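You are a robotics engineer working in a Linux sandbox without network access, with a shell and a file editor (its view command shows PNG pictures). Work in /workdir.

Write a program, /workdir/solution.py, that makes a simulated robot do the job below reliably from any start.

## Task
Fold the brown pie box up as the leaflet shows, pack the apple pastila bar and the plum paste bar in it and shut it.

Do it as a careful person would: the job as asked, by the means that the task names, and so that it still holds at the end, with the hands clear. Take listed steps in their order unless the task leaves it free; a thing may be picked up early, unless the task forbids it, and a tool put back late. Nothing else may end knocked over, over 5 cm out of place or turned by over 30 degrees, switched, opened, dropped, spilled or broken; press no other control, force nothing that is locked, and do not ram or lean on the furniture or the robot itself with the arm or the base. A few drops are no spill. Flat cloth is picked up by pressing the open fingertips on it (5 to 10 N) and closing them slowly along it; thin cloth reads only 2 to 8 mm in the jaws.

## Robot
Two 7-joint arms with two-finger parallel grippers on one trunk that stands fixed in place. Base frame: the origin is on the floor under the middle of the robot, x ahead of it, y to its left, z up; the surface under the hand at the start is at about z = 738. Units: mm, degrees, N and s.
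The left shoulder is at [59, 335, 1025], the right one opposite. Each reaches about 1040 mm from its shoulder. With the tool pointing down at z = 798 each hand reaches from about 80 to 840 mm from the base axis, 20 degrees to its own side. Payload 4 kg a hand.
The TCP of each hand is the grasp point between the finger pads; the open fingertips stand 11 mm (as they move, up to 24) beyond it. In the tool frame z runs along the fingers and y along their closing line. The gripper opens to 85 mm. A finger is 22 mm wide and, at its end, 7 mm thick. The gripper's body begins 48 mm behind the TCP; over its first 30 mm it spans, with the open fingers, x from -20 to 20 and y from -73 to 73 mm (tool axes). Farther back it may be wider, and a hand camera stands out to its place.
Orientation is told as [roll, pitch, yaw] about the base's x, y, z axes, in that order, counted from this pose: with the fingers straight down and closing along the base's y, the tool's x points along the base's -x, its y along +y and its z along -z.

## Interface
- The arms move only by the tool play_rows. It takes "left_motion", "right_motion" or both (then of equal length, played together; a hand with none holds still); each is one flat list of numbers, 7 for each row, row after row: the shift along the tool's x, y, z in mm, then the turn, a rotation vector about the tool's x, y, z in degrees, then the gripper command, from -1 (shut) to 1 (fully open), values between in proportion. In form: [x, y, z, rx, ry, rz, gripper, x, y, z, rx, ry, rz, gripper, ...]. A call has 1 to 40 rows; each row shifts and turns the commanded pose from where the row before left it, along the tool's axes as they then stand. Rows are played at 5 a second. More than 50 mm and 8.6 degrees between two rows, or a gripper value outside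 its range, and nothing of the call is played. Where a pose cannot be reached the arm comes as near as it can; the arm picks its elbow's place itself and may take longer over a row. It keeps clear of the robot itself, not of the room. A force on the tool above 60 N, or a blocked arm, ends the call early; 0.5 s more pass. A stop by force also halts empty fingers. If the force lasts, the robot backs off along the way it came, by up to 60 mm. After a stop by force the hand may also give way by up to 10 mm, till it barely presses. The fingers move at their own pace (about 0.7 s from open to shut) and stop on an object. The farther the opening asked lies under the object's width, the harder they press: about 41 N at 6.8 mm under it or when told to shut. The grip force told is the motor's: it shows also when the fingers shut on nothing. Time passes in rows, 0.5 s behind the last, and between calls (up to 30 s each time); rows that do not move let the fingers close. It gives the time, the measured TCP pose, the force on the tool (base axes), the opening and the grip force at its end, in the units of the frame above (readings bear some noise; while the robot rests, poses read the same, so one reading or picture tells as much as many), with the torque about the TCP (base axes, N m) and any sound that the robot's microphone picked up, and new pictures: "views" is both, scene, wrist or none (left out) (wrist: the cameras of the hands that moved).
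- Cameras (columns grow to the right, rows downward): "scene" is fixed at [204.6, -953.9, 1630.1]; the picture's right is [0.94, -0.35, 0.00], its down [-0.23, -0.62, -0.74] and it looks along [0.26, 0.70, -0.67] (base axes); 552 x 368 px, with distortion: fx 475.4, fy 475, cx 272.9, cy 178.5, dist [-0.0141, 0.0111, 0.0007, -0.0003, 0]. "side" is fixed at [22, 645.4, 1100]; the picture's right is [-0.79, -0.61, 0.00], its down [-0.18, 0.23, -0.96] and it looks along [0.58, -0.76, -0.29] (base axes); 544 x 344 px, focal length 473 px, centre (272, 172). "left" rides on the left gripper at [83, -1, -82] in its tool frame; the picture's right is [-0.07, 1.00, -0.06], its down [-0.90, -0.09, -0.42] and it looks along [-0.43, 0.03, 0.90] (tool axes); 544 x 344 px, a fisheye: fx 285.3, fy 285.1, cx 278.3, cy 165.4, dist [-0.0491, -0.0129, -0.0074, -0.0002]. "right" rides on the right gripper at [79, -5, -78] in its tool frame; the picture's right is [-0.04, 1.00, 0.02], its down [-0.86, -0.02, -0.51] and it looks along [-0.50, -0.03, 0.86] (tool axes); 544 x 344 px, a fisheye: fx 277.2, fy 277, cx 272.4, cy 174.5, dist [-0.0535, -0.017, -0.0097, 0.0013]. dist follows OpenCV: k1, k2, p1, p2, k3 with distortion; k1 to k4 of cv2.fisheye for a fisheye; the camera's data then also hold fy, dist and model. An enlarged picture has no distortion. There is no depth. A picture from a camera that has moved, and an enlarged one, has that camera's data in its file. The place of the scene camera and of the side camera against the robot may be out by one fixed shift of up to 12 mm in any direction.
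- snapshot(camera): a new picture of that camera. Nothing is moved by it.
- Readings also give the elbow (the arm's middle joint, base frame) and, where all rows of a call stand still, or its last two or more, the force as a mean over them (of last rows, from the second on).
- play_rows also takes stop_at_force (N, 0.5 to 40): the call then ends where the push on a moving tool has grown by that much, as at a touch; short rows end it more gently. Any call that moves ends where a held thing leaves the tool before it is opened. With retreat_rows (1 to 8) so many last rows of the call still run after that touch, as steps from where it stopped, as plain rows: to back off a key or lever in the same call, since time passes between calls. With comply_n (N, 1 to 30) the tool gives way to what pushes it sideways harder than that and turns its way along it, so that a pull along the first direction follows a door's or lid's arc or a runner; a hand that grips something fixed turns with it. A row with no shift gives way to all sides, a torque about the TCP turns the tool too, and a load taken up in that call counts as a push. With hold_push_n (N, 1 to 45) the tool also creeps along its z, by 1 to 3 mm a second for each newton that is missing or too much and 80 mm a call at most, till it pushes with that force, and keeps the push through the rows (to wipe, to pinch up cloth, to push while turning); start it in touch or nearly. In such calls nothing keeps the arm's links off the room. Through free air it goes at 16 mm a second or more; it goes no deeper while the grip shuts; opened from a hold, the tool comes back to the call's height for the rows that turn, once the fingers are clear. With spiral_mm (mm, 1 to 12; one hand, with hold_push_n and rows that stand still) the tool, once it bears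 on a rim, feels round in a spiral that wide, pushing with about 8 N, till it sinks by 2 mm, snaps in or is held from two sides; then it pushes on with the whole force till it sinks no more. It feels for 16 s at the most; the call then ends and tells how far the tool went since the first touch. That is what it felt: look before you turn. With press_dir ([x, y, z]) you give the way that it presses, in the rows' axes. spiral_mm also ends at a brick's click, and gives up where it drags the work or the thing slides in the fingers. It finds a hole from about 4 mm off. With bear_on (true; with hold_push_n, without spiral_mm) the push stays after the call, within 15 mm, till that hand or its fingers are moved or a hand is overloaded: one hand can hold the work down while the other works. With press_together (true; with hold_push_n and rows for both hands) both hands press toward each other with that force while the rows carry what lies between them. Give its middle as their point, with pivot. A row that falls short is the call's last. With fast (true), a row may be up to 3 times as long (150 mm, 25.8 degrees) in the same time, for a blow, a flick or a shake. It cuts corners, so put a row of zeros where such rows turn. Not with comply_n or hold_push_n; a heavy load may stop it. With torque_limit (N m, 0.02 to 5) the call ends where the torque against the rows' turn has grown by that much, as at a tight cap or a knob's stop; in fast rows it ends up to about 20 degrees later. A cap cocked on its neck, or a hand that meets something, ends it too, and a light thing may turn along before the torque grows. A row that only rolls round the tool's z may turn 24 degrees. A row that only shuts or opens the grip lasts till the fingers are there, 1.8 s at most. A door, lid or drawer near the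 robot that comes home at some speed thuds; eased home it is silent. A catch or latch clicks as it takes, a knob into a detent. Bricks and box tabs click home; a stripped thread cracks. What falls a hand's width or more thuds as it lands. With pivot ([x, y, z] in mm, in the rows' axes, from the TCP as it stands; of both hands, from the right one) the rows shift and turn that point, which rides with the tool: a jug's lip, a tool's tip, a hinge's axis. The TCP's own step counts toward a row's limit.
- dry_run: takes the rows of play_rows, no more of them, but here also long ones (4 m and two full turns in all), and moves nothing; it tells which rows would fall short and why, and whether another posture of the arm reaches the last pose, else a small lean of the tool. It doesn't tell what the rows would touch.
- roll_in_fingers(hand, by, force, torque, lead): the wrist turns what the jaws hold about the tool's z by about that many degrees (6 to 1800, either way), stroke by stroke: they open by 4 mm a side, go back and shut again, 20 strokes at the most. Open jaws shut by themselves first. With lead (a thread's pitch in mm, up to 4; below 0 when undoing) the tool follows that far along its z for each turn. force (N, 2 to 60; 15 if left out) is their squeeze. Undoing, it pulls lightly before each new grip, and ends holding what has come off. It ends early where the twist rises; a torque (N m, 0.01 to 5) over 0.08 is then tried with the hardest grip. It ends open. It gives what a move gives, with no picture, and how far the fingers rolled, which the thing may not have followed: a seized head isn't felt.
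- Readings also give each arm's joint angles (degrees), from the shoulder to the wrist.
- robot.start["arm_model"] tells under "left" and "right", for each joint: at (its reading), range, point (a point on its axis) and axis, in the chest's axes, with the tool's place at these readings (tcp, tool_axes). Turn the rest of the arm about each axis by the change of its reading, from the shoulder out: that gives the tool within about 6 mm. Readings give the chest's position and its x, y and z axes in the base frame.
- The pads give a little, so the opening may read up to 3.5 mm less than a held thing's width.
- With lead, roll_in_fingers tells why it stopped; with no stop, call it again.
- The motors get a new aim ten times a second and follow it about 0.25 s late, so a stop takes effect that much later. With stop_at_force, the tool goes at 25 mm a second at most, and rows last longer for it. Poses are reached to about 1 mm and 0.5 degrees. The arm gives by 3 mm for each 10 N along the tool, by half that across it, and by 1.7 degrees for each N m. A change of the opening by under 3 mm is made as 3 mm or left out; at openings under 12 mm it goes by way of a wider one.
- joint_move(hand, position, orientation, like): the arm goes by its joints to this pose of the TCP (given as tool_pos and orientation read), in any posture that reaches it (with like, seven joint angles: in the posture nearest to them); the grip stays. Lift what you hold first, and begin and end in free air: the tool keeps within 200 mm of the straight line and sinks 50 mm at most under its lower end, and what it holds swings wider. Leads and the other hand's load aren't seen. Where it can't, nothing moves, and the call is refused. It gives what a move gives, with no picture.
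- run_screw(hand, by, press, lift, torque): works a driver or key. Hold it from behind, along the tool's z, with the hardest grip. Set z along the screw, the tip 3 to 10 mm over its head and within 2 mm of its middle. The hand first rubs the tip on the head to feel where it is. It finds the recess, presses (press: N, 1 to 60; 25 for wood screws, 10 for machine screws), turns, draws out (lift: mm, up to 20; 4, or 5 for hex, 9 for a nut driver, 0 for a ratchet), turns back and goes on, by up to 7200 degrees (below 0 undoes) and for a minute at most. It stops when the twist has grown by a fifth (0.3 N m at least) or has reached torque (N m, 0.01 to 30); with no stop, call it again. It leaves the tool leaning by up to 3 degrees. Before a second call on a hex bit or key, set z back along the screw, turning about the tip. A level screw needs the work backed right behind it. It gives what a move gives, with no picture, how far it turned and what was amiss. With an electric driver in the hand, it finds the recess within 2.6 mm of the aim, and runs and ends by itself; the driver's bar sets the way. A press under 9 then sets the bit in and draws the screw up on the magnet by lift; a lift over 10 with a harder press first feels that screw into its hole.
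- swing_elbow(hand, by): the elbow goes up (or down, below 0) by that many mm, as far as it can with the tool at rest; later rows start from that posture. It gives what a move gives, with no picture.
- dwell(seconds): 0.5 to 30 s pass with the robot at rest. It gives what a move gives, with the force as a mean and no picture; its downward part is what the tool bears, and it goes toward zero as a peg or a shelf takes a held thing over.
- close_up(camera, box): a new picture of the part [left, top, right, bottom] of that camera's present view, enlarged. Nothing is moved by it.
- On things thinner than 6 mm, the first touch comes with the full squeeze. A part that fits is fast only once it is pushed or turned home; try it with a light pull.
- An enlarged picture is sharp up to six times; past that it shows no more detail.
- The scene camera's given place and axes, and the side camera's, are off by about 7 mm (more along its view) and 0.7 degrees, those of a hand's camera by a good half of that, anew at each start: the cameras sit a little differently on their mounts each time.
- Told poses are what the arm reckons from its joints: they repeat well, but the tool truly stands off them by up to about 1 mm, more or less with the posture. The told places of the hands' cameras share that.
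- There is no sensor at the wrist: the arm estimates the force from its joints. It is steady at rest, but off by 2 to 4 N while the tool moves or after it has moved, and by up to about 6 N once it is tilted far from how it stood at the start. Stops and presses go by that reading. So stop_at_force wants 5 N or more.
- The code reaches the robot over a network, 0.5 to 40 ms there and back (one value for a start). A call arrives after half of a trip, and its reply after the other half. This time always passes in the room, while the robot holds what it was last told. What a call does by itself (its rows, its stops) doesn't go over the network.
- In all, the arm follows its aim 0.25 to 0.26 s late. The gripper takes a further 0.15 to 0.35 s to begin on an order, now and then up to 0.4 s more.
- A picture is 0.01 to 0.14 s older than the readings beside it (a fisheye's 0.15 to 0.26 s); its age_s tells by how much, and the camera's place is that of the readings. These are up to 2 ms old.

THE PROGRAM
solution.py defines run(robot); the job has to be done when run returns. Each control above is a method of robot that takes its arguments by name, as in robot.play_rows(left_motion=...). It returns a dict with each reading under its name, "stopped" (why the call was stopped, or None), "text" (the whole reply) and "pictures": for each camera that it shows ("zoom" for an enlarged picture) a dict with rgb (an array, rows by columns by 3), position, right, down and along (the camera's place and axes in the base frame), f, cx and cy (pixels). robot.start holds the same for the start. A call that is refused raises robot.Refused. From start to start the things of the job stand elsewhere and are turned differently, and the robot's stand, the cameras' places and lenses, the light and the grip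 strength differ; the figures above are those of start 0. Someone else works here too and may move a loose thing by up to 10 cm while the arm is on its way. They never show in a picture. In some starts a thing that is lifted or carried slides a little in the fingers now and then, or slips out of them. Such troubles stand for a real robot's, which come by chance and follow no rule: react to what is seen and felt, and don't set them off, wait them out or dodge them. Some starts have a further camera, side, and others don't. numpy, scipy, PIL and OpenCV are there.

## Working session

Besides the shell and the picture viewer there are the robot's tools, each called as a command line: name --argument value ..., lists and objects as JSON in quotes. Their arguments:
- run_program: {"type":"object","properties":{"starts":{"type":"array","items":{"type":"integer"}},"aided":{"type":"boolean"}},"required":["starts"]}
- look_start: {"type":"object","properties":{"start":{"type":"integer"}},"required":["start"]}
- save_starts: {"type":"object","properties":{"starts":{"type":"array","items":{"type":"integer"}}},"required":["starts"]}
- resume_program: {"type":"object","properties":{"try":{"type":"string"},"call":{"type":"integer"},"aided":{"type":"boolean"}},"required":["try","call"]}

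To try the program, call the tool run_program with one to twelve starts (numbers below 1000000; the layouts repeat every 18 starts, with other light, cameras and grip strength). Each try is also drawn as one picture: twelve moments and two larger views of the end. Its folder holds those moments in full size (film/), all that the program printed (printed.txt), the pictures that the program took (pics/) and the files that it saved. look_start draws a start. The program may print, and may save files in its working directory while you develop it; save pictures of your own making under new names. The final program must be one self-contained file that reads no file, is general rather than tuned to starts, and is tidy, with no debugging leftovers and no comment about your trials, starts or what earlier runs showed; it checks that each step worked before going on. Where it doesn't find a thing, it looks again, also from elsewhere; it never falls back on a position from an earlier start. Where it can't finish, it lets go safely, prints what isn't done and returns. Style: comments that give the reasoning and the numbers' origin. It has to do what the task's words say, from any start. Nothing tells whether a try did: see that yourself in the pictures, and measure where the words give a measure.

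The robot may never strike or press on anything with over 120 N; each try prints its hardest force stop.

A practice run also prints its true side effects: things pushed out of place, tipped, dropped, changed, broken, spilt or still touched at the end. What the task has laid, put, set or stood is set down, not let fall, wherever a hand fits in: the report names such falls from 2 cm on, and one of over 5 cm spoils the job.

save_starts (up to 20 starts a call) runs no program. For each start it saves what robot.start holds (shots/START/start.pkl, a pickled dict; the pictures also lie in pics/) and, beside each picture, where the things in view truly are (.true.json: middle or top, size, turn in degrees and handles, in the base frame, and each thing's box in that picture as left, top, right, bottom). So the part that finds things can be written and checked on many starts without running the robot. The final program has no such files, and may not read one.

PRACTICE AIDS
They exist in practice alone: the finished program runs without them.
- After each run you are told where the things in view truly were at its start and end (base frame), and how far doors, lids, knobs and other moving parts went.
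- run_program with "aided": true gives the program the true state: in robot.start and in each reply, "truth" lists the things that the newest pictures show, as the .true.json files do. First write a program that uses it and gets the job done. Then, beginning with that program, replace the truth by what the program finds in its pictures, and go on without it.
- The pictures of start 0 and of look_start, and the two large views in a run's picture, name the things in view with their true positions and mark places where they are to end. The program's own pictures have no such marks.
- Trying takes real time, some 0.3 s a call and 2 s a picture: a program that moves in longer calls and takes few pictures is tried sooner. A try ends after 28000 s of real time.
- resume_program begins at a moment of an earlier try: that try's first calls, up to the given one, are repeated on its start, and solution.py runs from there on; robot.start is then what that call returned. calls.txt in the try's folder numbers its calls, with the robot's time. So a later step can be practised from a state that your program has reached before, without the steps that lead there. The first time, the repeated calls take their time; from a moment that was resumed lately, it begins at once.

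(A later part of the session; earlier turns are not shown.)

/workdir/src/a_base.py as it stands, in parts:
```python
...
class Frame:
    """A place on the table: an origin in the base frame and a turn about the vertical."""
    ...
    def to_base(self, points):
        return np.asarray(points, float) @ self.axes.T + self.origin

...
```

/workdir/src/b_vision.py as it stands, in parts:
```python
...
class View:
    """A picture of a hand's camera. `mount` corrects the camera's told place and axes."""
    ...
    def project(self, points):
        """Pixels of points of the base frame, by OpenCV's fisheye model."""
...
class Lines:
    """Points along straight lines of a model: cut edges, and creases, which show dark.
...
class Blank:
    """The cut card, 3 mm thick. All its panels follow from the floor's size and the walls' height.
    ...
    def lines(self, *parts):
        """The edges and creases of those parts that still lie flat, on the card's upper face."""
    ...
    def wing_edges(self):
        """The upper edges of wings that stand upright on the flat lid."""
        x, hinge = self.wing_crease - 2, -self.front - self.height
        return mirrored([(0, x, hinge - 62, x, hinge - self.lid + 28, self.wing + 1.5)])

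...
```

run_program --starts '[36,37,38,39,40,41,42,43,45]' --aided true

```text
start 36: the program ran to its end; ended at 764 s after 250 calls; force stops 0; side effects: none; picture: runs/068_start36/film.png
truly, at the start (base frame, mm): brown pie box middle [591.0, -141.0, 740.0], turned 132.0 degrees; apple pastila bar middle [536.0, 229.0, 757.0], turned 19.0 degrees; brown pie box inside top [590.0, -142.0, 741.0], turned 132.0 degrees; plum paste bar middle [516.0, 316.0, 757.0], turned 11.0 degrees; brown pie box back wall middle [514.0, -210.0, 740.0], turned to -0.0 degrees (shut 90.0, open 0.0); brown pie box right back ear middle [449.0, -138.0, 740.0], turned to 0.0 degrees (shut 90.0, open 0.0); brown pie box right side middle [525.0, -68.0, 740.0], turned to -0.0 degrees (shut 90.0, open 0.0); sweets board middle [539.0, 281.0, 744.0], turned -76.0 degrees; brown pie box left back ear middle [581.0, -282.0, 740.0], turned to 0.0 degrees (shut 90.0, open 0.0); brown pie box lid middle [442.0, -277.0, 740.0], turned to 0.0 degrees (shut 90.0, open 0.0); brown pie box left side middle [657.0, -213.0, 740.0], turned to -0.0 degrees (shut 90.0, open 0.0); brown pie box right lid wing middle [381.0, -215.0, 740.0], turned to 0.0 degrees (shut 90.0, open 0.0); brown pie box front wall middle [667.0, -71.0, 740.0], turned to -0.0 degrees (shut 90.0, open 0.0); brown pie box right front ear middle [600.0, 0.0, 740.0], turned to -0.0 degrees (shut 90.0, open 0.0); brown pie box left lid wing middle [498.0, -343.0, 740.0], turned to 0.0 degrees (shut 90.0, open 0.0); brown pie box wall top middle [689.0, -51.0, 740.0], turned to -0.0 degrees (shut 90.0, open 0.0)
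truly, at the end (base frame, mm): brown pie box middle [536.0, -123.0, 740.0], turned 166.0 degrees; apple pastila bar middle [546.0, -86.0, 752.0], turned -15.0 degrees; brown pie box inside top [536.0, -124.0, 741.0], turned 166.0 degrees; plum paste bar middle [531.0, -144.0, 752.0], turned -14.0 degrees; sweets board middle [539.0, 281.0, 744.0], turned -76.0 degrees; orange t-shirt middle [613.0, -600.0, 770.0], its own corners (two of the hem, then the upper outer ends) [[621.0, -679.0, 740.0], [609.0, -608.0, 739.0], [709.0, -547.0, 739.0], [538.0, -659.0, 739.0]], the middle of its top edge [632.0, -516.0, 743.0], 21% lying open; brown pie box back wall middle [518.0, -199.0, 766.0], turned to 87.6 degrees (shut 90.0, open 0.0); brown pie box right back ear middle [477.0, -185.0, 766.0], turned to 89.5 degrees (shut 90.0, open 0.0); brown pie box left back ear middle [561.0, -205.0, 766.0], turned to 89.5 degrees (shut 90.0, open 0.0); brown pie box lid middle [535.0, -130.0, 790.0], turned to 93.4 degrees (shut 90.0, open 0.0)
truly, parts that move: brown pie box back wall turns from 90 (shut) to 0 (open) degrees: -0 at the start, -1.7 to 90.5 on the way, 87.6 at the end; brown pie box right back ear turns from 90 (shut) to 0 (open) degrees: 0 at the start, -78.8 to 150.2 on the way, 89.5 at the end; brown pie box right side turns from 90 (shut) to 0 (open) degrees: -0 at the start, -0 to 161.1 on the way, 89.7 at the end; brown pie box left back ear turns from 90 (shut) to 0 (open) degrees: 0 at the start, -76.5 to 150 on the way, 89.5 at the end; brown pie box lid turns from 90 (shut) to 0 (open) degrees: 0 at the start, -2 to 93.4 on the way, 93.4 at the end; brown pie box left side turns from 90 (shut) to 0 (open) degrees: -0 at the start, -0 to 160.5 on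 the way, 89.7 at the end; brown pie box right lid wing turns from 90 (shut) to 0 (open) degrees: 0 at the start, -0.3 to 172 on the way, 93.7 at the end; brown pie box front wall turns from 90 (shut) to 0 (open) degrees: -0 at the start, -2.2 to 90.5 on the way, 89.5 at the end
gap -1.7; WLH[143 155 52]; @[545 -210 -14]; ns86 fs86 nfe-38 ffe-36 nbe-38 fbe-36; nfe87 ffe87 nbe87 fbe87; fw30 wt30 iw4; ns90 fs89 fw90 wt70 iw110; wt94 iw86; @[536 -130 -14]; bw34 nw56 fwg56 flap54; bw1 nw94 fwg93; bw41 lid7; bw88 lid93 flap86; DONE

start 37: the program ran to its end; ended at 742 s after 243 calls; force stops 0; side effects: none; picture: runs/068_start37/film.png
truly, at the start (base frame, mm): brown pie box middle [605.0, -243.0, 743.0], turned 147.0 degrees; apple pastila bar middle [727.0, 136.0, 762.0], turned -122.0 degrees; brown pie box inside top [604.0, -245.0, 744.0], turned 147.0 degrees; plum paste bar middle [769.0, 92.0, 762.0], turned -124.0 degrees; brown pie box right lid wing middle [418.0, -374.0, 743.0], turned to 0.0 degrees (shut 90.0, open 0.0); brown pie box lid middle [491.0, -418.0, 743.0], turned to 0.0 degrees (shut 90.0, open 0.0); brown pie box back wall middle [547.0, -333.0, 743.0], turned to -0.0 degrees (shut 90.0, open 0.0); brown pie box right back ear middle [467.0, -280.0, 743.0], turned to 0.0 degrees (shut 90.0, open 0.0); brown pie box left lid wing middle [560.0, -467.0, 743.0], turned to 0.0 degrees (shut 90.0, open 0.0); brown pie box left back ear middle [627.0, -385.0, 743.0], turned to 0.0 degrees (shut 90.0, open 0.0); brown pie box lid flap middle [437.0, -499.0, 743.0], turned to 0.0 degrees (shut 90.0, open 0.0); brown pie box right side middle [526.0, -191.0, 743.0], turned to -0.0 degrees (shut 90.0, open 0.0);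 brown pie box left side middle [685.0, -296.0, 743.0], turned to -0.0 degrees (shut 90.0, open 0.0); brown pie box right front ear middle [584.0, -103.0, 743.0], turned to -0.0 degrees (shut 90.0, open 0.0); brown pie box front wall middle [664.0, -154.0, 743.0], turned to -0.0 degrees (shut 90.0, open 0.0); brown pie box wall top middle [680.0, -131.0, 743.0], turned to -0.0 degrees (shut 90.0, open 0.0)
truly, at the end (base frame, mm): brown pie box middle [569.0, -131.0, 743.0], turned 170.0 degrees; apple pastila bar middle [579.0, -88.0, 755.0], turned 170.0 degrees; brown pie box inside top [569.0, -133.0, 744.0], turned 170.0 degrees; plum paste bar middle [569.0, -150.0, 755.0], turned 171.0 degrees; brown pie box right back ear middle [514.0, -201.0, 768.0], turned to 89.4 degrees (shut 90.0, open 0.0); brown pie box back wall middle [555.0, -213.0, 768.0], turned to 87.5 degrees (shut 90.0, open 0.0); brown pie box left back ear middle [598.0, -216.0, 768.0], turned to 89.4 degrees (shut 90.0, open 0.0); orange t-shirt middle [646.0, -748.0, 773.0], its own corners (two of the hem, then the upper outer ends) [[647.0, -827.0, 743.0], [642.0, -755.0, 743.0], [747.0, -703.0, 743.0], [567.0, -799.0, 743.0]], the middle of its top edge [672.0, -665.0, 746.0], 21% lying open; brown pie box lid middle [568.0, -138.0, 791.0], turned to 93.8 degrees (shut 90.0, open 0.0); brown pie box right lid wing middle [505.0, -124.0, 772.0], turned to 93.5 degrees (shut 90.0, open 0.0)
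truly, parts that move: brown pie box right lid wing turns from 90 (shut) to 0 (open) degrees: 0 at the start, -0.1 to 172 on the way, 93.5 at the end; brown pie box lid turns from 90 (shut) to 0 (open) degrees: 0 at the start, -2.5 to 93.8 on the way, 93.8 at the end; brown pie box back wall turns from 90 (shut) to 0 (open) degrees: -0 at the start, -1.8 to 90.5 on the way, 87.5 at the end; brown pie box right back ear turns from 90 (shut) to 0 (open) degrees: 0 at the start, -78.9 to 150.1 on the way, 89.4 at the end; brown pie box left lid wing turns from 90 (shut) to 0 (open) degrees: 0 at the start, 0 to 172 on the way, 92.9 at the end; brown pie box left back ear turns from 90 (shut) to 0 (open) degrees: 0 at the start, -40.7 to 150.6 on the way, 89.4 at the end; brown pie box lid flap turns from 90 (shut) to 0 (open) degrees: 0 at the start, -0.3 to 102.2 on the way, 85.9 at the end; brown pie box right side turns from 90 (shut) to 0 (open) degrees: -0 at the start, -0 to 161.3 on the way, 89.8 at the end
gap -1.5; WLH[141 164 50]; @[578 -241 -13]; ns87 fs82 nfe-39 ffe-18 nbe-39 fbe-18; nfe87 ffe88 nbe87 fbe87; fw29 wt30 iw4; fs88 fw90 wt73 iw107; wt95 iw86; @[568 -133 -10]; bw34 nw56 fwg56 flap54; bw1 nw94 fwg93; bw41 lid7; bw88 lid94 flap86; DONE

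start 38: the program ran to its end; ended at 547 s after 172 calls; force stops 0; side effects: pie box front is still touched; pie box inner is still touched; picture: runs/068_start38/film.png
truly, at the start (base frame, mm): brown pie box middle [652.0, -208.0, 747.0], turned 160.0 degrees; apple pastila bar middle [515.0, 112.0, 765.0], turned -18.0 degrees; brown pie box inside top [652.0, -209.0, 748.0], turned 160.0 degrees; plum paste bar middle [530.0, 178.0, 765.0], turned -5.0 degrees; sweets board middle [515.0, 156.0, 751.0], turned -107.0 degrees; brown pie box right back ear middle [520.0, -262.0, 747.0], turned to 0.0 degrees (shut 90.0, open 0.0); brown pie box right side middle [553.0, -171.0, 747.0], turned to -0.0 degrees (shut 90.0, open 0.0); brown pie box right lid wing middle [496.0, -360.0, 747.0], turned to 0.0 degrees (shut 90.0, open 0.0); brown pie box back wall middle [618.0, -301.0, 747.0], turned to -0.0 degrees (shut 90.0, open 0.0); brown pie box right front ear middle [586.0, -80.0, 747.0], turned to -0.0 degrees (shut 90.0, open 0.0); brown pie box lid middle [586.0, -390.0, 747.0], turned to -0.0 degrees (shut 90.0, open 0.0); brown pie box front wall middle [686.0, -114.0, 747.0], turned to -0.0 degrees (shut 90.0, open 0.0); brown pie box inner wall middle [708.0, -55.0, 747.0], turned to -0.0 degrees (shut 90.0, open 0.0); brown pie box wall top middle [697.0, -84.0, 747.0], turned to -0.0 degrees (shut 90.0, open 0.0); brown pie box left back ear middle [719.0, -335.0, 747.0], turned to 0.0 degrees (shut 90.0, open 0.0); brown pie box left side middle [752.0, -244.0, 747.0], turned to -0.0 degrees (shut 90.0, open 0.0)
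truly, at the end (base frame, mm): brown pie box middle [574.0, -123.0, 747.0], turned 170.0 degrees; apple pastila bar middle [515.0, 112.0, 765.0], turned -18.0 degrees; brown pie box inside top [574.0, -125.0, 748.0], turned 170.0 degrees; plum paste bar middle [530.0, 178.0, 765.0], turned -5.0 degrees; brown pie box right front ear middle [539.0, -48.0, 775.0], turned to 89.6 degrees (shut 90.0, open 0.0); brown pie box wall top middle [586.0, -57.0, 803.0], turned to 93.4 degrees (shut 90.0, open 0.0); brown pie box front wall middle [587.0, -53.0, 775.0], turned to 90.0 degrees (shut 90.0, open 0.0); brown pie box inner wall middle [586.0, -60.0, 775.0], turned to 87.2 degrees (shut 90.0, open 0.0); brown pie box right side middle [498.0, -109.0, 775.0], turned to 89.7 degrees (shut 90.0, open 0.0); brown pie box left front ear middle [634.0, -65.0, 775.0], turned to 89.6 degrees (shut 90.0, open 0.0); brown pie box right lid wing middle [468.0, -303.0, 773.0], turned to 93.3 degrees (shut 90.0, open 0.0); brown pie box right back ear middle [514.0, -182.0, 775.0], turned to 87.0 degrees (shut 90.0, open 0.0); brown pie box left side middle [651.0, -137.0, 775.0], turned to 89.7 degrees (shut 90.0, open 0.0); brown pie box lid middle [539.0, -313.0, 751.0], turned to -0.3 degrees (shut 90.0, open 0.0); brown pie box lid flap middle [525.0, -391.0, 773.0], turned to 53.4 degrees (shut 90.0, open 0.0); brown pie box left back ear middle [609.0, -200.0, 775.0], turned to 86.7 degrees (shut 90.0, open 0.0)
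truly, parts that move: brown pie box right back ear turns from 90 (shut) to 0 (open) degrees: 0 at the start, -78.9 to 150.2 on the way, 87 at the end; brown pie box right side turns from 90 (shut) to 0 (open) degrees: -0 at the start, -0 to 161.8 on the way, 89.7 at the end; brown pie box right lid wing turns from 90 (shut) to 0 (open) degrees: 0 at the start, -0.3 to 172 on the way, 93.3 at the end; brown pie box back wall turns from 90 (shut) to 0 (open) degrees: -0 at the start, -1.6 to 83.9 on the way, 0 at the end; brown pie box right front ear turns from 90 (shut) to 0 (open) degrees: -0 at the start, -78.9 to 149.8 on the way, 89.6 at the end; brown pie box lid turns from 90 (shut) to 0 (open) degrees: -0 at the start, -1.7 to 4.6 on the way, -0.3 at the end; brown pie box front wall turns from 90 (shut) to 0 (open) degrees: -0 at the start, -1.2 to 90.5 on the way, 90 at the end; brown pie box inner wall turns from 90 (shut) to 0 (open) degrees: -0 at the start, -0 to 126.6 on the way, 87.2 at the end
WLH[154 141 57]; @[567 -214 -11]; ns88 fs87 nfe-40 ffe-38 nbe-40 fbe-38; nfe87 ffe87 nbe87 fbe87; fw32 wt8 iw32; fw90 wt54 iw122; wt94 iw86; @[575 -123 -10]; bw35 nw56 fwg56 flap54; FAILED square_wings call 172: the wings don't stand up

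start 39: the program ran to its end; ended at 324 s after 96 calls; force stops 1, the hardest at 64 N; side effects: pie box is still touched; pastila is still touched; picture: runs/068_start39/film.png
truly, at the start (base frame, mm): brown pie box middle [613.0, -145.0, 749.0], turned 173.0 degrees; apple pastila bar middle [686.0, 161.0, 768.0], turned 30.0 degrees; brown pie box inside top [612.0, -146.0, 751.0], turned 173.0 degrees; plum paste bar middle [645.0, 226.0, 768.0], turned 55.0 degrees; brown pie box right back ear middle [498.0, -232.0, 749.0], turned to 0.0 degrees (shut 90.0, open 0.0); brown pie box right lid wing middle [496.0, -332.0, 749.0], turned to 0.0 degrees (shut 90.0, open 0.0); brown pie box back wall middle [600.0, -245.0, 749.0], turned to -0.0 degrees (shut 90.0, open 0.0); brown pie box right side middle [510.0, -132.0, 749.0], turned to -0.0 degrees (shut 90.0, open 0.0); brown pie box lid middle [589.0, -340.0, 749.0], turned to 0.0 degrees (shut 90.0, open 0.0); brown pie box lid flap middle [578.0, -430.0, 749.0], turned to 0.0 degrees (shut 90.0, open 0.0); brown pie box left lid wing middle [681.0, -354.0, 749.0], turned to 0.0 degrees (shut 90.0, open 0.0); brown pie box left back ear middle [703.0, -257.0, 749.0], turned to 0.0 degrees (shut 90.0, open 0.0); brown pie box right front ear middle [522.0, -32.0, 749.0], turned to -0.0 degrees (shut 90.0, open 0.0); brown pie box left side middle [716.0, -157.0, 749.0], turned to -0.0 degrees (shut 90.0, open 0.0); brown pie box front wall middle [625.0, -45.0, 749.0], turned to -0.0 degrees (shut 90.0, open 0.0); brown pie box wall top middle [628.0, -15.0, 749.0], turned to -0.0 degrees (shut 90.0, open 0.0)
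truly, at the end (base frame, mm): brown pie box middle [542.0, -207.0, 749.0], turned 168.0 degrees; apple pastila bar middle [694.0, 157.0, 767.0], turned 28.0 degrees; brown pie box inside top [542.0, -208.0, 751.0], turned 168.0 degrees; plum paste bar middle [646.0, 226.0, 768.0], turned 55.0 degrees; brown pie box right back ear middle [478.0, -268.0, 777.0], turned to 87.5 degrees (shut 90.0, open 0.0); brown pie box left back ear middle [577.0, -288.0, 777.0], turned to 86.8 degrees (shut 90.0, open 0.0); sweets board middle [679.0, 206.0, 754.0], turned 131.0 degrees; brown pie box back wall middle [522.0, -305.0, 749.0], turned to -0.0 degrees (shut 90.0, open 0.0); brown pie box right side middle [464.0, -191.0, 775.0], turned to 85.8 degrees (shut 90.0, open 0.0); brown pie box left side middle [620.0, -223.0, 775.0], turned to 85.8 degrees (shut 90.0, open 0.0); brown pie box right front ear middle [508.0, -125.0, 777.0], turned to 87.0 degrees (shut 90.0, open 0.0); brown pie box left front ear middle [606.0, -146.0, 777.0], turned to 87.4 degrees (shut 90.0, open 0.0); brown pie box front wall middle [562.0, -108.0, 749.0], turned to 0.0 degrees (shut 90.0, open 0.0); brown pie box lid middle [503.0, -399.0, 749.0], turned to -0.0 degrees (shut 90.0, open 0.0); brown pie box wall top middle [568.0, -79.0, 749.0], turned to -0.2 degrees (shut 90.0, open 0.0); brown pie box right lid wing middle [411.0, -384.0, 749.0], turned to 0.0 degrees (shut 90.0, open 0.0)
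truly, parts that move: brown pie box right back ear turns from 90 (shut) to 0 (open) degrees: 0 at the start, -78.9 to 150.5 on the way, 87.5 at the end; brown pie box right lid wing turns from 90 (shut) to 0 (open) degrees: 0 at the start, 0 to 0 on the way, 0 at the end; brown pie box back wall turns from 90 (shut) to 0 (open) degrees: -0 at the start, -1 to 0.1 on the way, -0 at the end; brown pie box right side turns from 90 (shut) to 0 (open) degrees: -0 at the start, -0 to 161.4 on the way, 85.8 at the end; brown pie box lid turns from 90 (shut) to 0 (open) degrees: 0 at the start, -0.2 to 0.1 on the way, -0 at the end; brown pie box lid flap turns from 90 (shut) to 0 (open) degrees: 0 at the start, 0 to 0 on the way, 0 at the end; brown pie box left lid wing turns from 90 (shut) to 0 (open) degrees: 0 at the start, 0 to 0 on the way, 0 at the end; brown pie box left back ear turns from 90 (shut) to 0 (open) degrees: 0 at the start, -77.9 to 149.4 on the way, 86.8 at the end
WLH[155 150 53]; @[545 -210 -12]; ns87 fs86 nfe-39 ffe-37 nbe-39 fbe-37; nfe87 ffe87 nbe88 fbe87; FAILED raise_front call 96: a hand was stopped: stopped in row 12 (left hand): the force on the tool passed its limit at 64 N (the readings are from after the stop); the commanded pose is now the measured one

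start 40: the program ran to its end; ended at 548 s after 174 calls; force stops 0; side effects: pie box front is still touched; pie box inner is still touched; picture: runs/068_start40/film.png
truly, at the start (base frame, mm): brown pie box middle [680.0, -194.0, 732.0], turned 179.0 degrees; apple pastila bar middle [569.0, 233.0, 750.0], turned -116.0 degrees; brown pie box inside top [680.0, -196.0, 734.0], turned 179.0 degrees; plum paste bar middle [617.0, 182.0, 750.0], turned 73.0 degrees; sweets board middle [593.0, 212.0, 737.0], turned -35.0 degrees; brown pie box right back ear middle [584.0, -292.0, 732.0], turned to 0.0 degrees (shut 90.0, open 0.0); brown pie box right side middle [585.0, -193.0, 732.0], turned to -0.0 degrees (shut 90.0, open 0.0); brown pie box right lid wing middle [593.0, -390.0, 732.0], turned to 0.0 degrees (shut 90.0, open 0.0); brown pie box right front ear middle [587.0, -94.0, 732.0], turned to -0.0 degrees (shut 90.0, open 0.0); brown pie box back wall middle [679.0, -294.0, 732.0], turned to -0.0 degrees (shut 90.0, open 0.0); brown pie box lid middle [677.0, -389.0, 732.0], turned to 0.0 degrees (shut 90.0, open 0.0); brown pie box inner wall middle [683.0, -39.0, 732.0], turned to 0.0 degrees (shut 90.0, open 0.0); brown pie box front wall middle [682.0, -94.0, 732.0], turned to -0.0 degrees (shut 90.0, open 0.0); brown pie box wall top middle [682.0, -66.0, 732.0], turned to -0.0 degrees (shut 90.0, open 0.0); brown pie box lid flap middle [676.0, -479.0, 732.0], turned to 0.0 degrees (shut 90.0, open 0.0); brown pie box left back ear middle [774.0, -295.0, 732.0], turned to 0.0 degrees (shut 90.0, open 0.0)
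truly, at the end (base frame, mm): brown pie box middle [580.0, -126.0, 733.0], turned 173.0 degrees; apple pastila bar middle [569.0, 233.0, 750.0], turned -116.0 degrees; brown pie box inside top [580.0, -128.0, 734.0], turned 173.0 degrees; plum paste bar middle [617.0, 182.0, 750.0], turned 73.0 degrees; brown pie box right front ear middle [546.0, -50.0, 758.0], turned to 89.6 degrees (shut 90.0, open 0.0); brown pie box wall top middle [589.0, -55.0, 782.0], turned to 93.9 degrees (shut 90.0, open 0.0); brown pie box front wall middle [589.0, -52.0, 758.0], turned to 89.5 degrees (shut 90.0, open 0.0); brown pie box inner wall middle [589.0, -58.0, 758.0], turned to 86.6 degrees (shut 90.0, open 0.0); brown pie box right side middle [510.0, -118.0, 757.0], turned to 89.8 degrees (shut 90.0, open 0.0); brown pie box left front ear middle [632.0, -61.0, 758.0], turned to 89.6 degrees (shut 90.0, open 0.0); brown pie box right lid wing middle [492.0, -314.0, 756.0], turned to 99.5 degrees (shut 90.0, open 0.0); brown pie box left side middle [650.0, -136.0, 757.0], turned to 89.8 degrees (shut 90.0, open 0.0); brown pie box right back ear middle [528.0, -194.0, 757.0], turned to 86.9 degrees (shut 90.0, open 0.0); brown pie box lid middle [555.0, -319.0, 737.0], turned to -0.6 degrees (shut 90.0, open 0.0); brown pie box lid flap middle [545.0, -400.0, 756.0], turned to 54.0 degrees (shut 90.0, open 0.0); brown pie box left back ear middle [613.0, -205.0, 757.0], turned to 86.7 degrees (shut 90.0, open 0.0)
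truly, parts that move: brown pie box right back ear turns from 90 (shut) to 0 (open) degrees: 0 at the start, -78.9 to 149.9 on the way, 86.9 at the end; brown pie box right side turns from 90 (shut) to 0 (open) degrees: -0 at the start, -0 to 161.3 on the way, 89.8 at the end; brown pie box right lid wing turns from 90 (shut) to 0 (open) degrees: 0 at the start, -0.7 to 172 on the way, 99.5 at the end; brown pie box right front ear turns from 90 (shut) to 0 (open) degrees: -0 at the start, -78.9 to 149.3 on the way, 89.6 at the end; brown pie box back wall turns from 90 (shut) to 0 (open) degrees: -0 at the start, -1.5 to 85.1 on the way, 2.6 at the end; brown pie box lid turns from 90 (shut) to 0 (open) degrees: 0 at the start, -2.4 to 8.6 on the way, -0.6 at the end; brown pie box inner wall turns from 90 (shut) to 0 (open) degrees: 0 at the start, 0 to 107.4 on the way, 86.6 at the end; brown pie box front wall turns from 90 (shut) to 0 (open) degrees: -0 at the start, -0.2 to 90.5 on the way, 89.5 at the end
WLH[141 150 49]; @[584 -242 -7]; ns87 fs85 nfe-39 ffe-35 nbe-39 fbe-35; nfe87 ffe87 nbe87 fbe87; fw30 wt31 iw4; fw90 wt73 iw107; fs90 wt95 iw86; @[579 -127 -7]; bw35 nw56 fwg56 flap54; FAILED square_wings call 174: the wings don't stand up

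start 41: the program ran to its end; ended at 757 s after 243 calls; force stops 0; side effects: none; picture: runs/068_start41/film.png
truly, at the start (base frame, mm): brown pie box middle [588.0, 8.0, 742.0], turned -131.0 degrees; apple pastila bar middle [655.0, 349.0, 760.0], turned -167.0 degrees; brown pie box inside top [589.0, 7.0, 743.0], turned -131.0 degrees; plum paste bar middle [593.0, 422.0, 760.0], turned 43.0 degrees; orange t-shirt middle [745.0, -523.0, 772.0], its own corners (two of the hem, then the upper outer ends) [[758.0, -601.0, 742.0], [742.0, -530.0, 742.0], [837.0, -463.0, 741.0], [675.0, -586.0, 741.0]], the middle of its top edge [758.0, -437.0, 745.0], 21% lying open; sweets board middle [626.0, 372.0, 747.0], turned -47.0 degrees; brown pie box inner wall middle [468.0, 113.0, 742.0], turned to 0.0 degrees (shut 90.0, open 0.0); brown pie box left front ear middle [586.0, 157.0, 742.0], turned to -0.0 degrees (shut 90.0, open 0.0); brown pie box wall top middle [491.0, 93.0, 742.0], turned to -0.0 degrees (shut 90.0, open 0.0); brown pie box front wall middle [514.0, 73.0, 742.0], turned to -0.0 degrees (shut 90.0, open 0.0)
truly, at the end (base frame, mm): brown pie box middle [606.0, 27.0, 742.0], turned 176.0 degrees; apple pastila bar middle [609.0, 60.0, 754.0], turned 175.0 degrees; brown pie box inside top [606.0, 26.0, 743.0], turned 176.0 degrees; plum paste bar middle [605.0, 1.0, 754.0], turned -4.0 degrees; sweets board middle [626.0, 372.0, 747.0], turned -47.0 degrees; brown pie box right front ear middle [559.0, 99.0, 769.0], turned to 89.6 degrees (shut 90.0, open 0.0); orange t-shirt middle [745.0, -523.0, 772.0], its own corners (two of the hem, then the upper outer ends) [[758.0, -601.0, 742.0], [742.0, -530.0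, 742.0], [837.0, -463.0, 741.0], [675.0, -586.0, 741.0]], the middle of its top edge [758.0, -437.0, 745.0], 21% lying open; brown pie box wall top middle [611.0, 96.0, 796.0], turned to 92.1 degrees (shut 90.0, open 0.0); brown pie box front wall middle [611.0, 99.0, 769.0], turned to 89.5 degrees (shut 90.0, open 0.0); brown pie box inner wall middle [611.0, 92.0, 769.0], turned to 87.1 degrees (shut 90.0, open 0.0); brown pie box lid flap middle [610.0, 87.0, 774.0], turned to 87.5 degrees (shut 90.0, open 0.0); brown pie box right side middle [522.0, 33.0, 769.0], turned to 89.9 degrees (shut 90.0, open 0.0); brown pie box right lid wing middle [528.0, 29.0, 775.0], turned to 94.7 degrees (shut 90.0, open 0.0)
truly, parts that move: brown pie box inner wall turns from 90 (shut) to 0 (open) degrees: 0 at the start, 0 to 109.4 on the way, 87.1 at the end; brown pie box left front ear turns from 90 (shut) to 0 (open) degrees: -0 at the start, -77 to 150.1 on the way, 89.6 at the end; brown pie box wall top turns from 90 (shut) to 0 (open) degrees: -0 at the start, -0.2 to 97 on the way, 92.1 at the end; brown pie box front wall turns from 90 (shut) to 0 (open) degrees: -0 at the start, -0.4 to 90.5 on the way, 89.5 at the end; brown pie box right back ear turns from 90 (shut) to 0 (open) degrees: 0 at the start, -78.9 to 149.7 on the way, 89.5 at the end; brown pie box right side turns from 90 (shut) to 0 (open) degrees: -0 at the start, -0 to 161.6 on the way, 89.9 at the end; brown pie box right lid wing turns from 90 (shut) to 0 (open) degrees: 0 at the start, -0.2 to 172 on the way, 94.7 at the end; brown pie box back wall turns from 90 (shut) to 0 (open) degrees: -0 at the start, -1.5 to 90.5 on the way, 87.7 at the end
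gap -0.4; WLH[168 143 55]; @[546 -60 25]; ns88 fs86 nfe-40 ffe-37 nbe-40 fbe-37; nfe87 ffe87 nbe87 fbe87; fw29 wt31 iw6; fs90 fw90 wt70 iw109; wt95 iw86; @[603 21 -4]; bw36 nw56 fwg56 flap54; bw3 nw95 fwg95; bw43 lid9; bw88 lid92 flap88; DONE

start 42: the program ran to its end; ended at 776 s after 257 calls; force stops 0; side effects: none; picture: runs/068_start42/film.png
truly, at the start (base frame, mm): brown pie box middle [443.0, -267.0, 739.0], turned 167.0 degrees; apple pastila bar middle [410.0, 18.0, 756.0], turned -79.0 degrees; brown pie box inside top [443.0, -269.0, 740.0], turned 167.0 degrees; plum paste bar middle [493.0, 55.0, 756.0], turned -77.0 degrees; brown pie box left lid wing middle [486.0, -502.0, 739.0], turned to 0.0 degrees (shut 90.0, open 0.0); sweets board middle [450.0, 27.0, 743.0], turned 3.0 degrees; brown pie box left back ear middle [521.0, -396.0, 739.0], turned to 0.0 degrees (shut 90.0, open 0.0); pie box leaflet middle [701.0, -343.0, 870.0], turned -105.0 degrees; brown pie box lid middle [396.0, -478.0, 739.0], turned to 0.0 degrees (shut 90.0, open 0.0); brown pie box back wall middle [419.0, -375.0, 739.0], turned to -0.0 degrees (shut 90.0, open 0.0); brown pie box lid flap middle [374.0, -576.0, 739.0], turned to 0.0 degrees (shut 90.0, open 0.0); brown pie box inner wall middle [481.0, -99.0, 739.0], turned to -0.0 degrees (shut 90.0, open 0.0); brown pie box wall top middle [474.0, -129.0, 739.0], turned to -0.0 degrees (shut 90.0, open 0.0); brown pie box left side middle [545.0, -289.0, 739.0], turned to -0.0 degrees (shut 90.0, open 0.0); brown pie box right lid wing middle [305.0, -461.0, 739.0], turned to 0.0 degrees (shut 90.0, open 0.0); brown pie box front wall middle [468.0, -159.0, 739.0], turned to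 -0.0 degrees (shut 90.0, open 0.0)
truly, at the end (base frame, mm): brown pie box middle [501.0, -215.0, 739.0], turned 156.0 degrees; apple pastila bar middle [518.0, -178.0, 751.0], turned -24.0 degrees; brown pie box inside top [500.0, -217.0, 740.0], turned 156.0 degrees; plum paste bar middle [493.0, -233.0, 751.0], turned -24.0 degrees; brown pie box left back ear middle [512.0, -308.0, 766.0], turned to 89.5 degrees (shut 90.0, open 0.0); brown pie box back wall middle [467.0, -293.0, 766.0], turned to 87.7 degrees (shut 90.0, open 0.0); brown pie box right back ear middle [425.0, -270.0, 766.0], turned to 89.5 degrees (shut 90.0, open 0.0); brown pie box lid middle [498.0, -222.0, 792.0], turned to 93.0 degrees (shut 90.0, open 0.0); pie box leaflet middle [702.0, -343.0, 870.0], turned -105.0 degrees; brown pie box left lid wing middle [564.0, -247.0, 771.0], turned to 93.8 degrees (shut 90.0, open 0.0); brown pie box left side middle [571.0, -246.0, 766.0], turned to 89.8 degrees (shut 90.0, open 0.0); brown pie box right lid wing middle [435.0, -190.0, 771.0], turned to 94.5 degrees (shut 90.0, open 0.0); brown pie box right side middle [431.0, -184.0, 766.0], turned to 89.8 degrees (shut 90.0, open 0.0); orange t-shirt middle [441.0, -793.0, 769.0], its own corners (two of the hem, then the upper outer ends) [[438.0, -872.0, 739.0], [436.0, -799.0, 739.0], [543.0, -753.0, 738.0], [359.0, -840.0, 738.0]], the middle of its top edge [471.0, -712.0, 742.0], 21% lying open; brown pie box wall top middle [534.0, -141.0, 793.0], turned to 91.6 degrees (shut 90.0, open 0.0); brown pie box lid flap middle [530.0, -149.0, 768.0], turned to 86.8 degrees (shut 90.0, open 0.0)
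truly, parts that move: brown pie box left lid wing turns from 90 (shut) to 0 (open) degrees: 0 at the start, 0 to 172 on the way, 93.8 at the end; brown pie box left back ear turns from 90 (shut) to 0 (open) degrees: 0 at the start, -77.9 to 149.7 on the way, 89.5 at the end; brown pie box lid turns from 90 (shut) to 0 (open) degrees: 0 at the start, -2.3 to 93 on the way, 93 at the end; brown pie box back wall turns from 90 (shut) to 0 (open) degrees: -0 at the start, -2.2 to 90.5 on the way, 87.7 at the end; brown pie box lid flap turns from 90 (shut) to 0 (open) degrees: 0 at the start, -1.4 to 103 on the way, 86.8 at the end; brown pie box inner wall turns from 90 (shut) to 0 (open) degrees: -0 at the start, -0 to 110.6 on the way, 87.7 at the end; brown pie box wall top turns from 90 (shut) to 0 (open) degrees: -0 at the start, -0.2 to 96.6 on the way, 91.6 at the end; brown pie box left side turns from 90 (shut) to 0 (open) degrees: -0 at the start, -0 to 161 on the way, 89.8 at the end
gap 0.3; WLH[154 168 55]; @[449 -279 -25]; ns87 fs86 nfe-38 ffe-38 nbe-38 fbe-38; nfe87 ffe87 nbe88 fbe87; fw31 wt32 iw5; ns90 fs90 fw90 wt70 iw110; wt94 iw86; @[499 -222 -24]; nw56 fwg56 flap54; nw95 fwg94; bw40 lid7; bw88 lid93 flap87; DONE

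start 43: the program ran to its end; ended at 767 s after 248 calls; force stops 0; side effects: none; picture: runs/068_start43/film.png
truly, at the start (base frame, mm): brown pie box middle [484.0, -354.0, 737.0], turned 171.0 degrees; apple pastila bar middle [504.0, 49.0, 755.0], turned 75.0 degrees; brown pie box inside top [484.0, -355.0, 739.0], turned 171.0 degrees; plum paste bar middle [583.0, 68.0, 755.0], turned 74.0 degrees; brown pie box back wall middle [469.0, -456.0, 737.0], turned to -0.0 degrees (shut 90.0, open 0.0); brown pie box right back ear middle [362.0, -440.0, 737.0], turned to 0.0 degrees (shut 90.0, open 0.0); brown pie box right side middle [377.0, -337.0, 737.0], turned to -0.0 degrees (shut 90.0, open 0.0); brown pie box left back ear middle [576.0, -472.0, 737.0], turned to 0.0 degrees (shut 90.0, open 0.0); brown pie box lid middle [454.0, -553.0, 737.0], turned to 0.0 degrees (shut 90.0, open 0.0); brown pie box left side middle [592.0, -370.0, 737.0], turned to -0.0 degrees (shut 90.0, open 0.0); brown pie box right lid wing middle [357.0, -542.0, 737.0], turned to 0.0 degrees (shut 90.0, open 0.0); brown pie box left lid wing middle [550.0, -571.0, 737.0], turned to 0.0 degrees (shut 90.0, open 0.0); brown pie box front wall middle [500.0, -251.0, 737.0], turned to -0.0 degrees (shut 90.0, open 0.0); brown pie box right front ear middle [393.0, -233.0, 737.0], turned to -0.0 degrees (shut 90.0, open 0.0); brown pie box wall top middle [504.0, -222.0, 737.0], turned to -0.0 degrees (shut 90.0, open 0.0); brown pie box left front ear middle [607.0, -265.0, 737.0], turned to -0.0 degrees (shut 90.0, open 0.0)
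truly, at the end (base frame, mm): brown pie box middle [542.0, -197.0, 737.0], turned 167.0 degrees; apple pastila bar middle [551.0, -160.0, 749.0], turned 166.0 degrees; brown pie box inside top [542.0, -198.0, 739.0], turned 167.0 degrees; plum paste bar middle [539.0, -218.0, 749.0], turned 167.0 degrees; brown pie box right back ear middle [473.0, -258.0, 763.0], turned to 89.5 degrees (shut 90.0, open 0.0); brown pie box back wall middle [525.0, -274.0, 763.0], turned to 87.6 degrees (shut 90.0, open 0.0); brown pie box left back ear middle [578.0, -281.0, 763.0], turned to 89.5 degrees (shut 90.0, open 0.0); brown pie box lid middle [540.0, -204.0, 788.0], turned to 92.9 degrees (shut 90.0, open 0.0); brown pie box right lid wing middle [466.0, -184.0, 769.0], turned to 94.5 degrees (shut 90.0, open 0.0); brown pie box right side middle [461.0, -178.0, 763.0], turned to 89.8 degrees (shut 90.0, open 0.0); brown pie box left lid wing middle [616.0, -218.0, 769.0], turned to 94.4 degrees (shut 90.0, open 0.0); brown pie box left side middle [623.0, -215.0, 763.0], turned to 89.8 degrees (shut 90.0, open 0.0); pie box leaflet middle [827.0, -430.0, 868.0], turned -84.0 degrees; brown pie box wall top middle [558.0, -124.0, 789.0], turned to 92.3 degrees (shut 90.0, open 0.0)
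truly, parts that move: brown pie box back wall turns from 90 (shut) to 0 (open) degrees: -0 at the start, -1.8 to 90.5 on the way, 87.6 at the end; brown pie box right back ear turns from 90 (shut) to 0 (open) degrees: 0 at the start, -78.9 to 150.4 on the way, 89.5 at the end; brown pie box right side turns from 90 (shut) to 0 (open) degrees: -0 at the start, -0 to 161.4 on the way, 89.8 at the end; brown pie box left back ear turns from 90 (shut) to 0 (open) degrees: 0 at the start, -77.9 to 149.8 on the way, 89.5 at the end; brown pie box lid turns from 90 (shut) to 0 (open) degrees: 0 at the start, -1.8 to 92.9 on the way, 92.9 at the end; brown pie box left side turns from 90 (shut) to 0 (open) degrees: -0 at the start, -0 to 160.8 on the way, 89.8 at the end; brown pie box right lid wing turns from 90 (shut) to 0 (open) degrees: 0 at the start, -0.9 to 172 on the way, 94.5 at the end; brown pie box left lid wing turns from 90 (shut) to 0 (open) degrees: 0 at the start, 0 to 172 on the way, 94.4 at the end
gap -0.4; WLH[165 155 52]; @[550 -258 -17]; ns87 fs86 nfe-39 ffe-37 nbe-40 fbe-37; nfe87 ffe87 nbe87 fbe87; fw30 wt22 iw14; fs90 fw90 wt75 iw105; wt95 iw86; @[539 -204 -12]; bw37 nw55 fwg56 flap54; bw2 nw95 fwg95; bw40 lid7; bw88 lid93 flap87; DONE

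start 45: the program ran to its end; ended at 742 s after 243 calls; force stops 0; side effects: none; picture: runs/068_start45/film.png
truly, at the start (base frame, mm): brown pie box middle [623.0, -236.0, 747.0], turned 172.0 degrees; apple pastila bar middle [591.0, 150.0, 764.0], turned 125.0 degrees; brown pie box inside top [623.0, -237.0, 748.0], turned 172.0 degrees; plum paste bar middle [558.0, 79.0, 764.0], turned -57.0 degrees; sweets board middle [577.0, 118.0, 751.0], turned 48.0 degrees; brown pie box right side middle [519.0, -221.0, 747.0], turned to -0.0 degrees (shut 90.0, open 0.0); brown pie box right front ear middle [533.0, -122.0, 747.0], turned to -0.0 degrees (shut 90.0, open 0.0); brown pie box right back ear middle [505.0, -315.0, 747.0], turned to 0.0 degrees (shut 90.0, open 0.0); brown pie box inner wall middle [645.0, -87.0, 747.0], turned to 0.0 degrees (shut 90.0, open 0.0); brown pie box wall top middle [641.0, -113.0, 747.0], turned to -0.0 degrees (shut 90.0, open 0.0); brown pie box front wall middle [637.0, -140.0, 747.0], turned to -0.0 degrees (shut 90.0, open 0.0); brown pie box back wall middle [610.0, -331.0, 747.0], turned to -0.0 degrees (shut 90.0, open 0.0); brown pie box right lid wing middle [502.0, -410.0, 747.0], turned to 0.0 degrees (shut 90.0, open 0.0); brown pie box lid middle [597.0, -421.0, 747.0], turned to 0.0 degrees (shut 90.0, open 0.0)
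truly, at the end (base frame, mm): brown pie box middle [556.0, -166.0, 747.0], turned 168.0 degrees; apple pastila bar middle [564.0, -133.0, 759.0], turned 168.0 degrees; brown pie box inside top [556.0, -168.0, 748.0], turned 168.0 degrees; plum paste bar middle [551.0, -193.0, 759.0], turned -12.0 degrees; brown pie box right back ear middle [489.0, -222.0, 771.0], turned to 89.4 degrees (shut 90.0, open 0.0); brown pie box back wall middle [541.0, -237.0, 771.0], turned to 87.4 degrees (shut 90.0, open 0.0); brown pie box left back ear middle [596.0, -245.0, 771.0], turned to 89.4 degrees (shut 90.0, open 0.0); orange t-shirt middle [645.0, -697.0, 777.0], its own corners (two of the hem, then the upper outer ends) [[652.0, -776.0, 747.0], [641.0, -704.0, 746.0], [742.0, -645.0, 746.0], [570.0, -754.0, 746.0]], the middle of its top edge [665.0, -612.0, 750.0], 21% lying open; brown pie box lid middle [555.0, -173.0, 793.0], turned to 93.5 degrees (shut 90.0, open 0.0); sweets board middle [577.0, 118.0, 751.0], turned 48.0 degrees; brown pie box right lid wing middle [481.0, -155.0, 775.0], turned to 92.6 degrees (shut 90.0, open 0.0); brown pie box right side middle [476.0, -149.0, 771.0], turned to 89.8 degrees (shut 90.0, open 0.0); brown pie box left lid wing middle [630.0, -186.0, 775.0], turned to 93.1 degrees (shut 90.0, open 0.0); brown pie box left side middle [636.0, -183.0, 771.0], turned to 89.8 degrees (shut 90.0, open 0.0)
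truly, parts that move: brown pie box right side turns from 90 (shut) to 0 (open) degrees: -0 at the start, -0 to 161.3 on the way, 89.8 at the end; brown pie box right front ear turns from 90 (shut) to 0 (open) degrees: -0 at the start, -78.9 to 149.9 on the way, 89.6 at the end; brown pie box right back ear turns from 90 (shut) to 0 (open) degrees: 0 at the start, -78.9 to 150.1 on the way, 89.4 at the end; brown pie box inner wall turns from 90 (shut) to 0 (open) degrees: 0 at the start, -0.6 to 107.1 on the way, 86.7 at the end; brown pie box wall top turns from 90 (shut) to 0 (open) degrees: -0 at the start, -0.6 to 97.1 on the way, 92.5 at the end; brown pie box front wall turns from 90 (shut) to 0 (open) degrees: -0 at the start, -0.4 to 90.5 on the way, 89.4 at the end; brown pie box back wall turns from 90 (shut) to 0 (open) degrees: -0 at the start, -1.9 to 90.5 on the way, 87.4 at the end; brown pie box right lid wing turns from 90 (shut) to 0 (open) degrees: 0 at the start, -0.3 to 172 on the way, 92.6 at the end
gap -1.3; WLH[163 144 48]; @[548 -217 -11]; ns87 fs85 nfe-39 ffe-35 nbe-39 fbe-34; nfe87 ffe88 nbe87 fbe87; fw30 wt31; fs89 fw90 wt74 iw107; wt95 iw86; @[557 -170 -12]; bw32 nw56 fwg56 flap54; bw4 nw93 fwg93; bw42 lid7; bw87 lid94 flap86; DONE
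```

```bash
cd /workdir && for s in 36 37 38 40 41 42 43 45; do echo -n "$s: "; sed -n '/== square_wings/,/== raise_back/p' runs/068_start$s/log.txt | grep fit | tr '\n' ' '; echo; done; tail -22 runs/068_start39/log.txt | cut -c1-260
```

```text
36:    fit [ 533.5 -132.7  737.3] -13.0 [] 0.94 
37:    fit [ 564.6 -167.2  741.2] -9.8 [] 0.83 
38:    fit [ 581.1 -119.   744.8] -11.3 [] 0.58    fit [ 535.2 -308.2  744.8] -9.0 [] 0.25 
40:    fit [ 572.3 -129.3  730.3] -5.1 [] 0.5    fit [ 595.5 -326.3  730.3] -13.9 [] 0.0 
41:    fit [604.6  23.8 739.1] -5.2 [] 1.0 
42:    fit [ 497.9 -222.2  736.9] -24.1 [] 0.8 
43:    fit [ 540.2 -205.   735.1] -12.5 [] 0.69 
45:    fit [ 559.4 -215.6  744.7] -13.2 [] 0.64 
86 fold_ear+23 | r p[41 70 30] e[1 -1 1] F[4 -0 0] g2.7/37 | ffe=90
87 fold_ear+25 | r p[40 71 29] e[0 -1 -0] F[1 0 0] g28.1/0 | ffe=87
88 fold_ear+26 | r p[44 71 87] e[0 -0 -0] F[0 0 0] g28.1/0 |
== raise_front
89 hold+2 | r p[-0 -23 76] e[-0 0 1] F[-1 2 0] g0.0/34 |
90 hold+3 | r p[-0 -23 9] e[-0 -0 -0] F[-0 1 1] g0.0/33 |
91 press+3 | r p[0 -23 8] e[-0 -1 -2] F[-1 1 41] g0.0/32 | brown[2 -0 1 -1 0]
92 press+3 | l p[16 166 4] e[-4 2 -5] F[2 -2 2] g0.0/33 |
93 release+4 | l p[16 171 78] e[-3 7 -6] F[2 0 -1] g0.0/33 |
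94 locate+3 | l p[-27 148 118] e[1 1 -0] F[2 -2 -0] g85.3/0 |
   fit [ 549.1 -204.7  747.6] -9.3 [] 0.42
   fit [ 548.5 -204.8  747.6] -9.4 [] 0.46
   fit [800.6  -4.2 747.6] 29.6 [] 0.45
   fit [812.5   3.  747.6] 33.8 [] 0.6
   fit [822.4  14.  747.6] 39.1 [] 0.25
   fit [812.6   3.  747.6] 33.9 [] 0.6
   fit [775.1 -13.5 747.6] 21.3 [] 0.3
   fit [812.5   3.  747.6] 33.8 [] 0.6
   fit [796.7   4.2 747.6] 29.8 [] 0.5
   fit [812.5   3.  747.6] 33.8 [] 0.6
95 lift_edge+16 | l p[5 194 32] e[4 -6 23] F[-0 -2 27] g0.0/32 | brown[-342 -24 1 -46 0] apple[-13 194 19 -5 0]
96 lift_edge+17 | l p[6 193 32] e[6 -7 34] F[-2 -1 6] g0.0/24 | stopped in row 12 (left hand): the force on the tool passed its limit at 64 N (the readings are from after the
```

View /workdir/runs/068_start39/film.png

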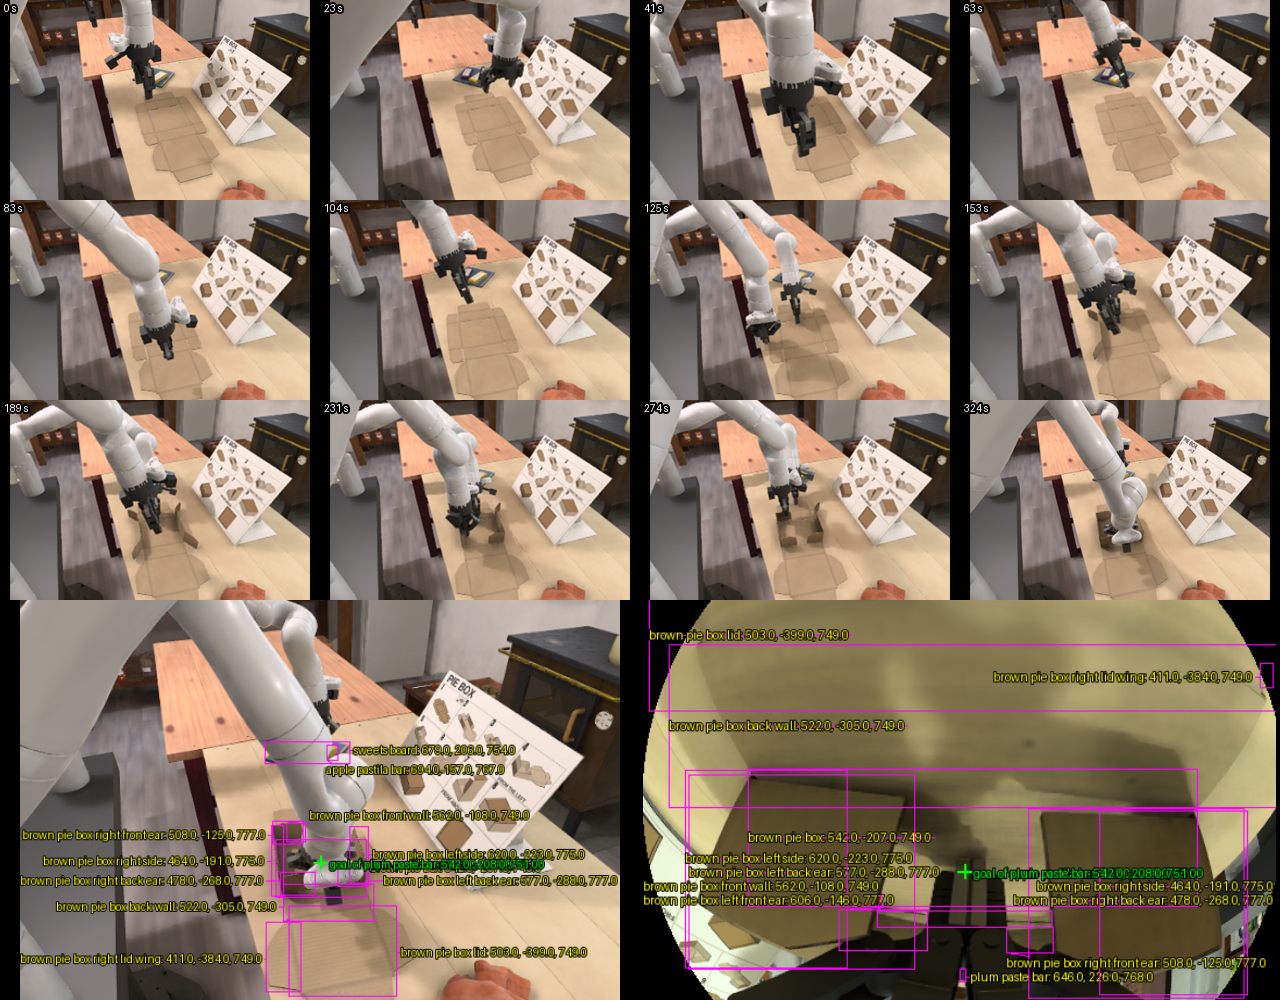

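```bash
cd /workdir && cat > tmp/vv.py <<'EOF'
import pickle,sys,numpy as np,cv2,glob
src=''.join(open(f).read() for f in sorted(glob.glob('/workdir/src/*.py')))
exec(src)
def load(run):
    out=[]
    for d in pickle.load(open(f'/workdir/runs/{run}/views.pkl','rb')):
        p=dict(d['p']); p['rgb']=cv2.imdecode(p['rgb'],1)
        v=View(p,d['hand'],d['mount']); v.rgb=p['rgb']; v.d=d; v.frame=Frame(*d['frame']); v.blank=d['blank'] and Blank(*d['blank']); v.n=d['n']; v.step=d['step']; v.run=run
        out.append(v)
    return out
def draw(v,lines,frame=None,s=2):
    im=cv2.resize(v.rgb[...,::-1].copy(),None,fx=s,fy=s,interpolation=cv2.INTER_CUBIC)
    if lines:
        L=Lines(lines); px=v.project((frame or v.frame).to_base(L.points))
        for p in px: cv2.circle(im,tuple(int(x) for x in (p+0.5)*s-0.5),1,(0,0,255),-1)
    return im
EOF
cat > tmp/a.py <<'EOF'
exec(open('/workdir/tmp/vv.py').read())
ims=[]
v=[v for v in load('068_start39') if v.step=='raise_front'][0]; ims.append(draw(v,v.blank.lines('front')))
for r in '38','40','45':
    v=[v for v in load('068_start'+r) if v.step=='square_wings'][0]; ims.append(draw(v,v.blank.wing_edges()))
cv2.imwrite('tmp/m.png',cv2.resize(np.vstack([np.hstack(ims[:2]),np.hstack(ims[2:])]),None,fx=.8,fy=.8,interpolation=cv2.INTER_AREA))
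EOF
python3 tmp/a.py
```

```text
(no output)
```

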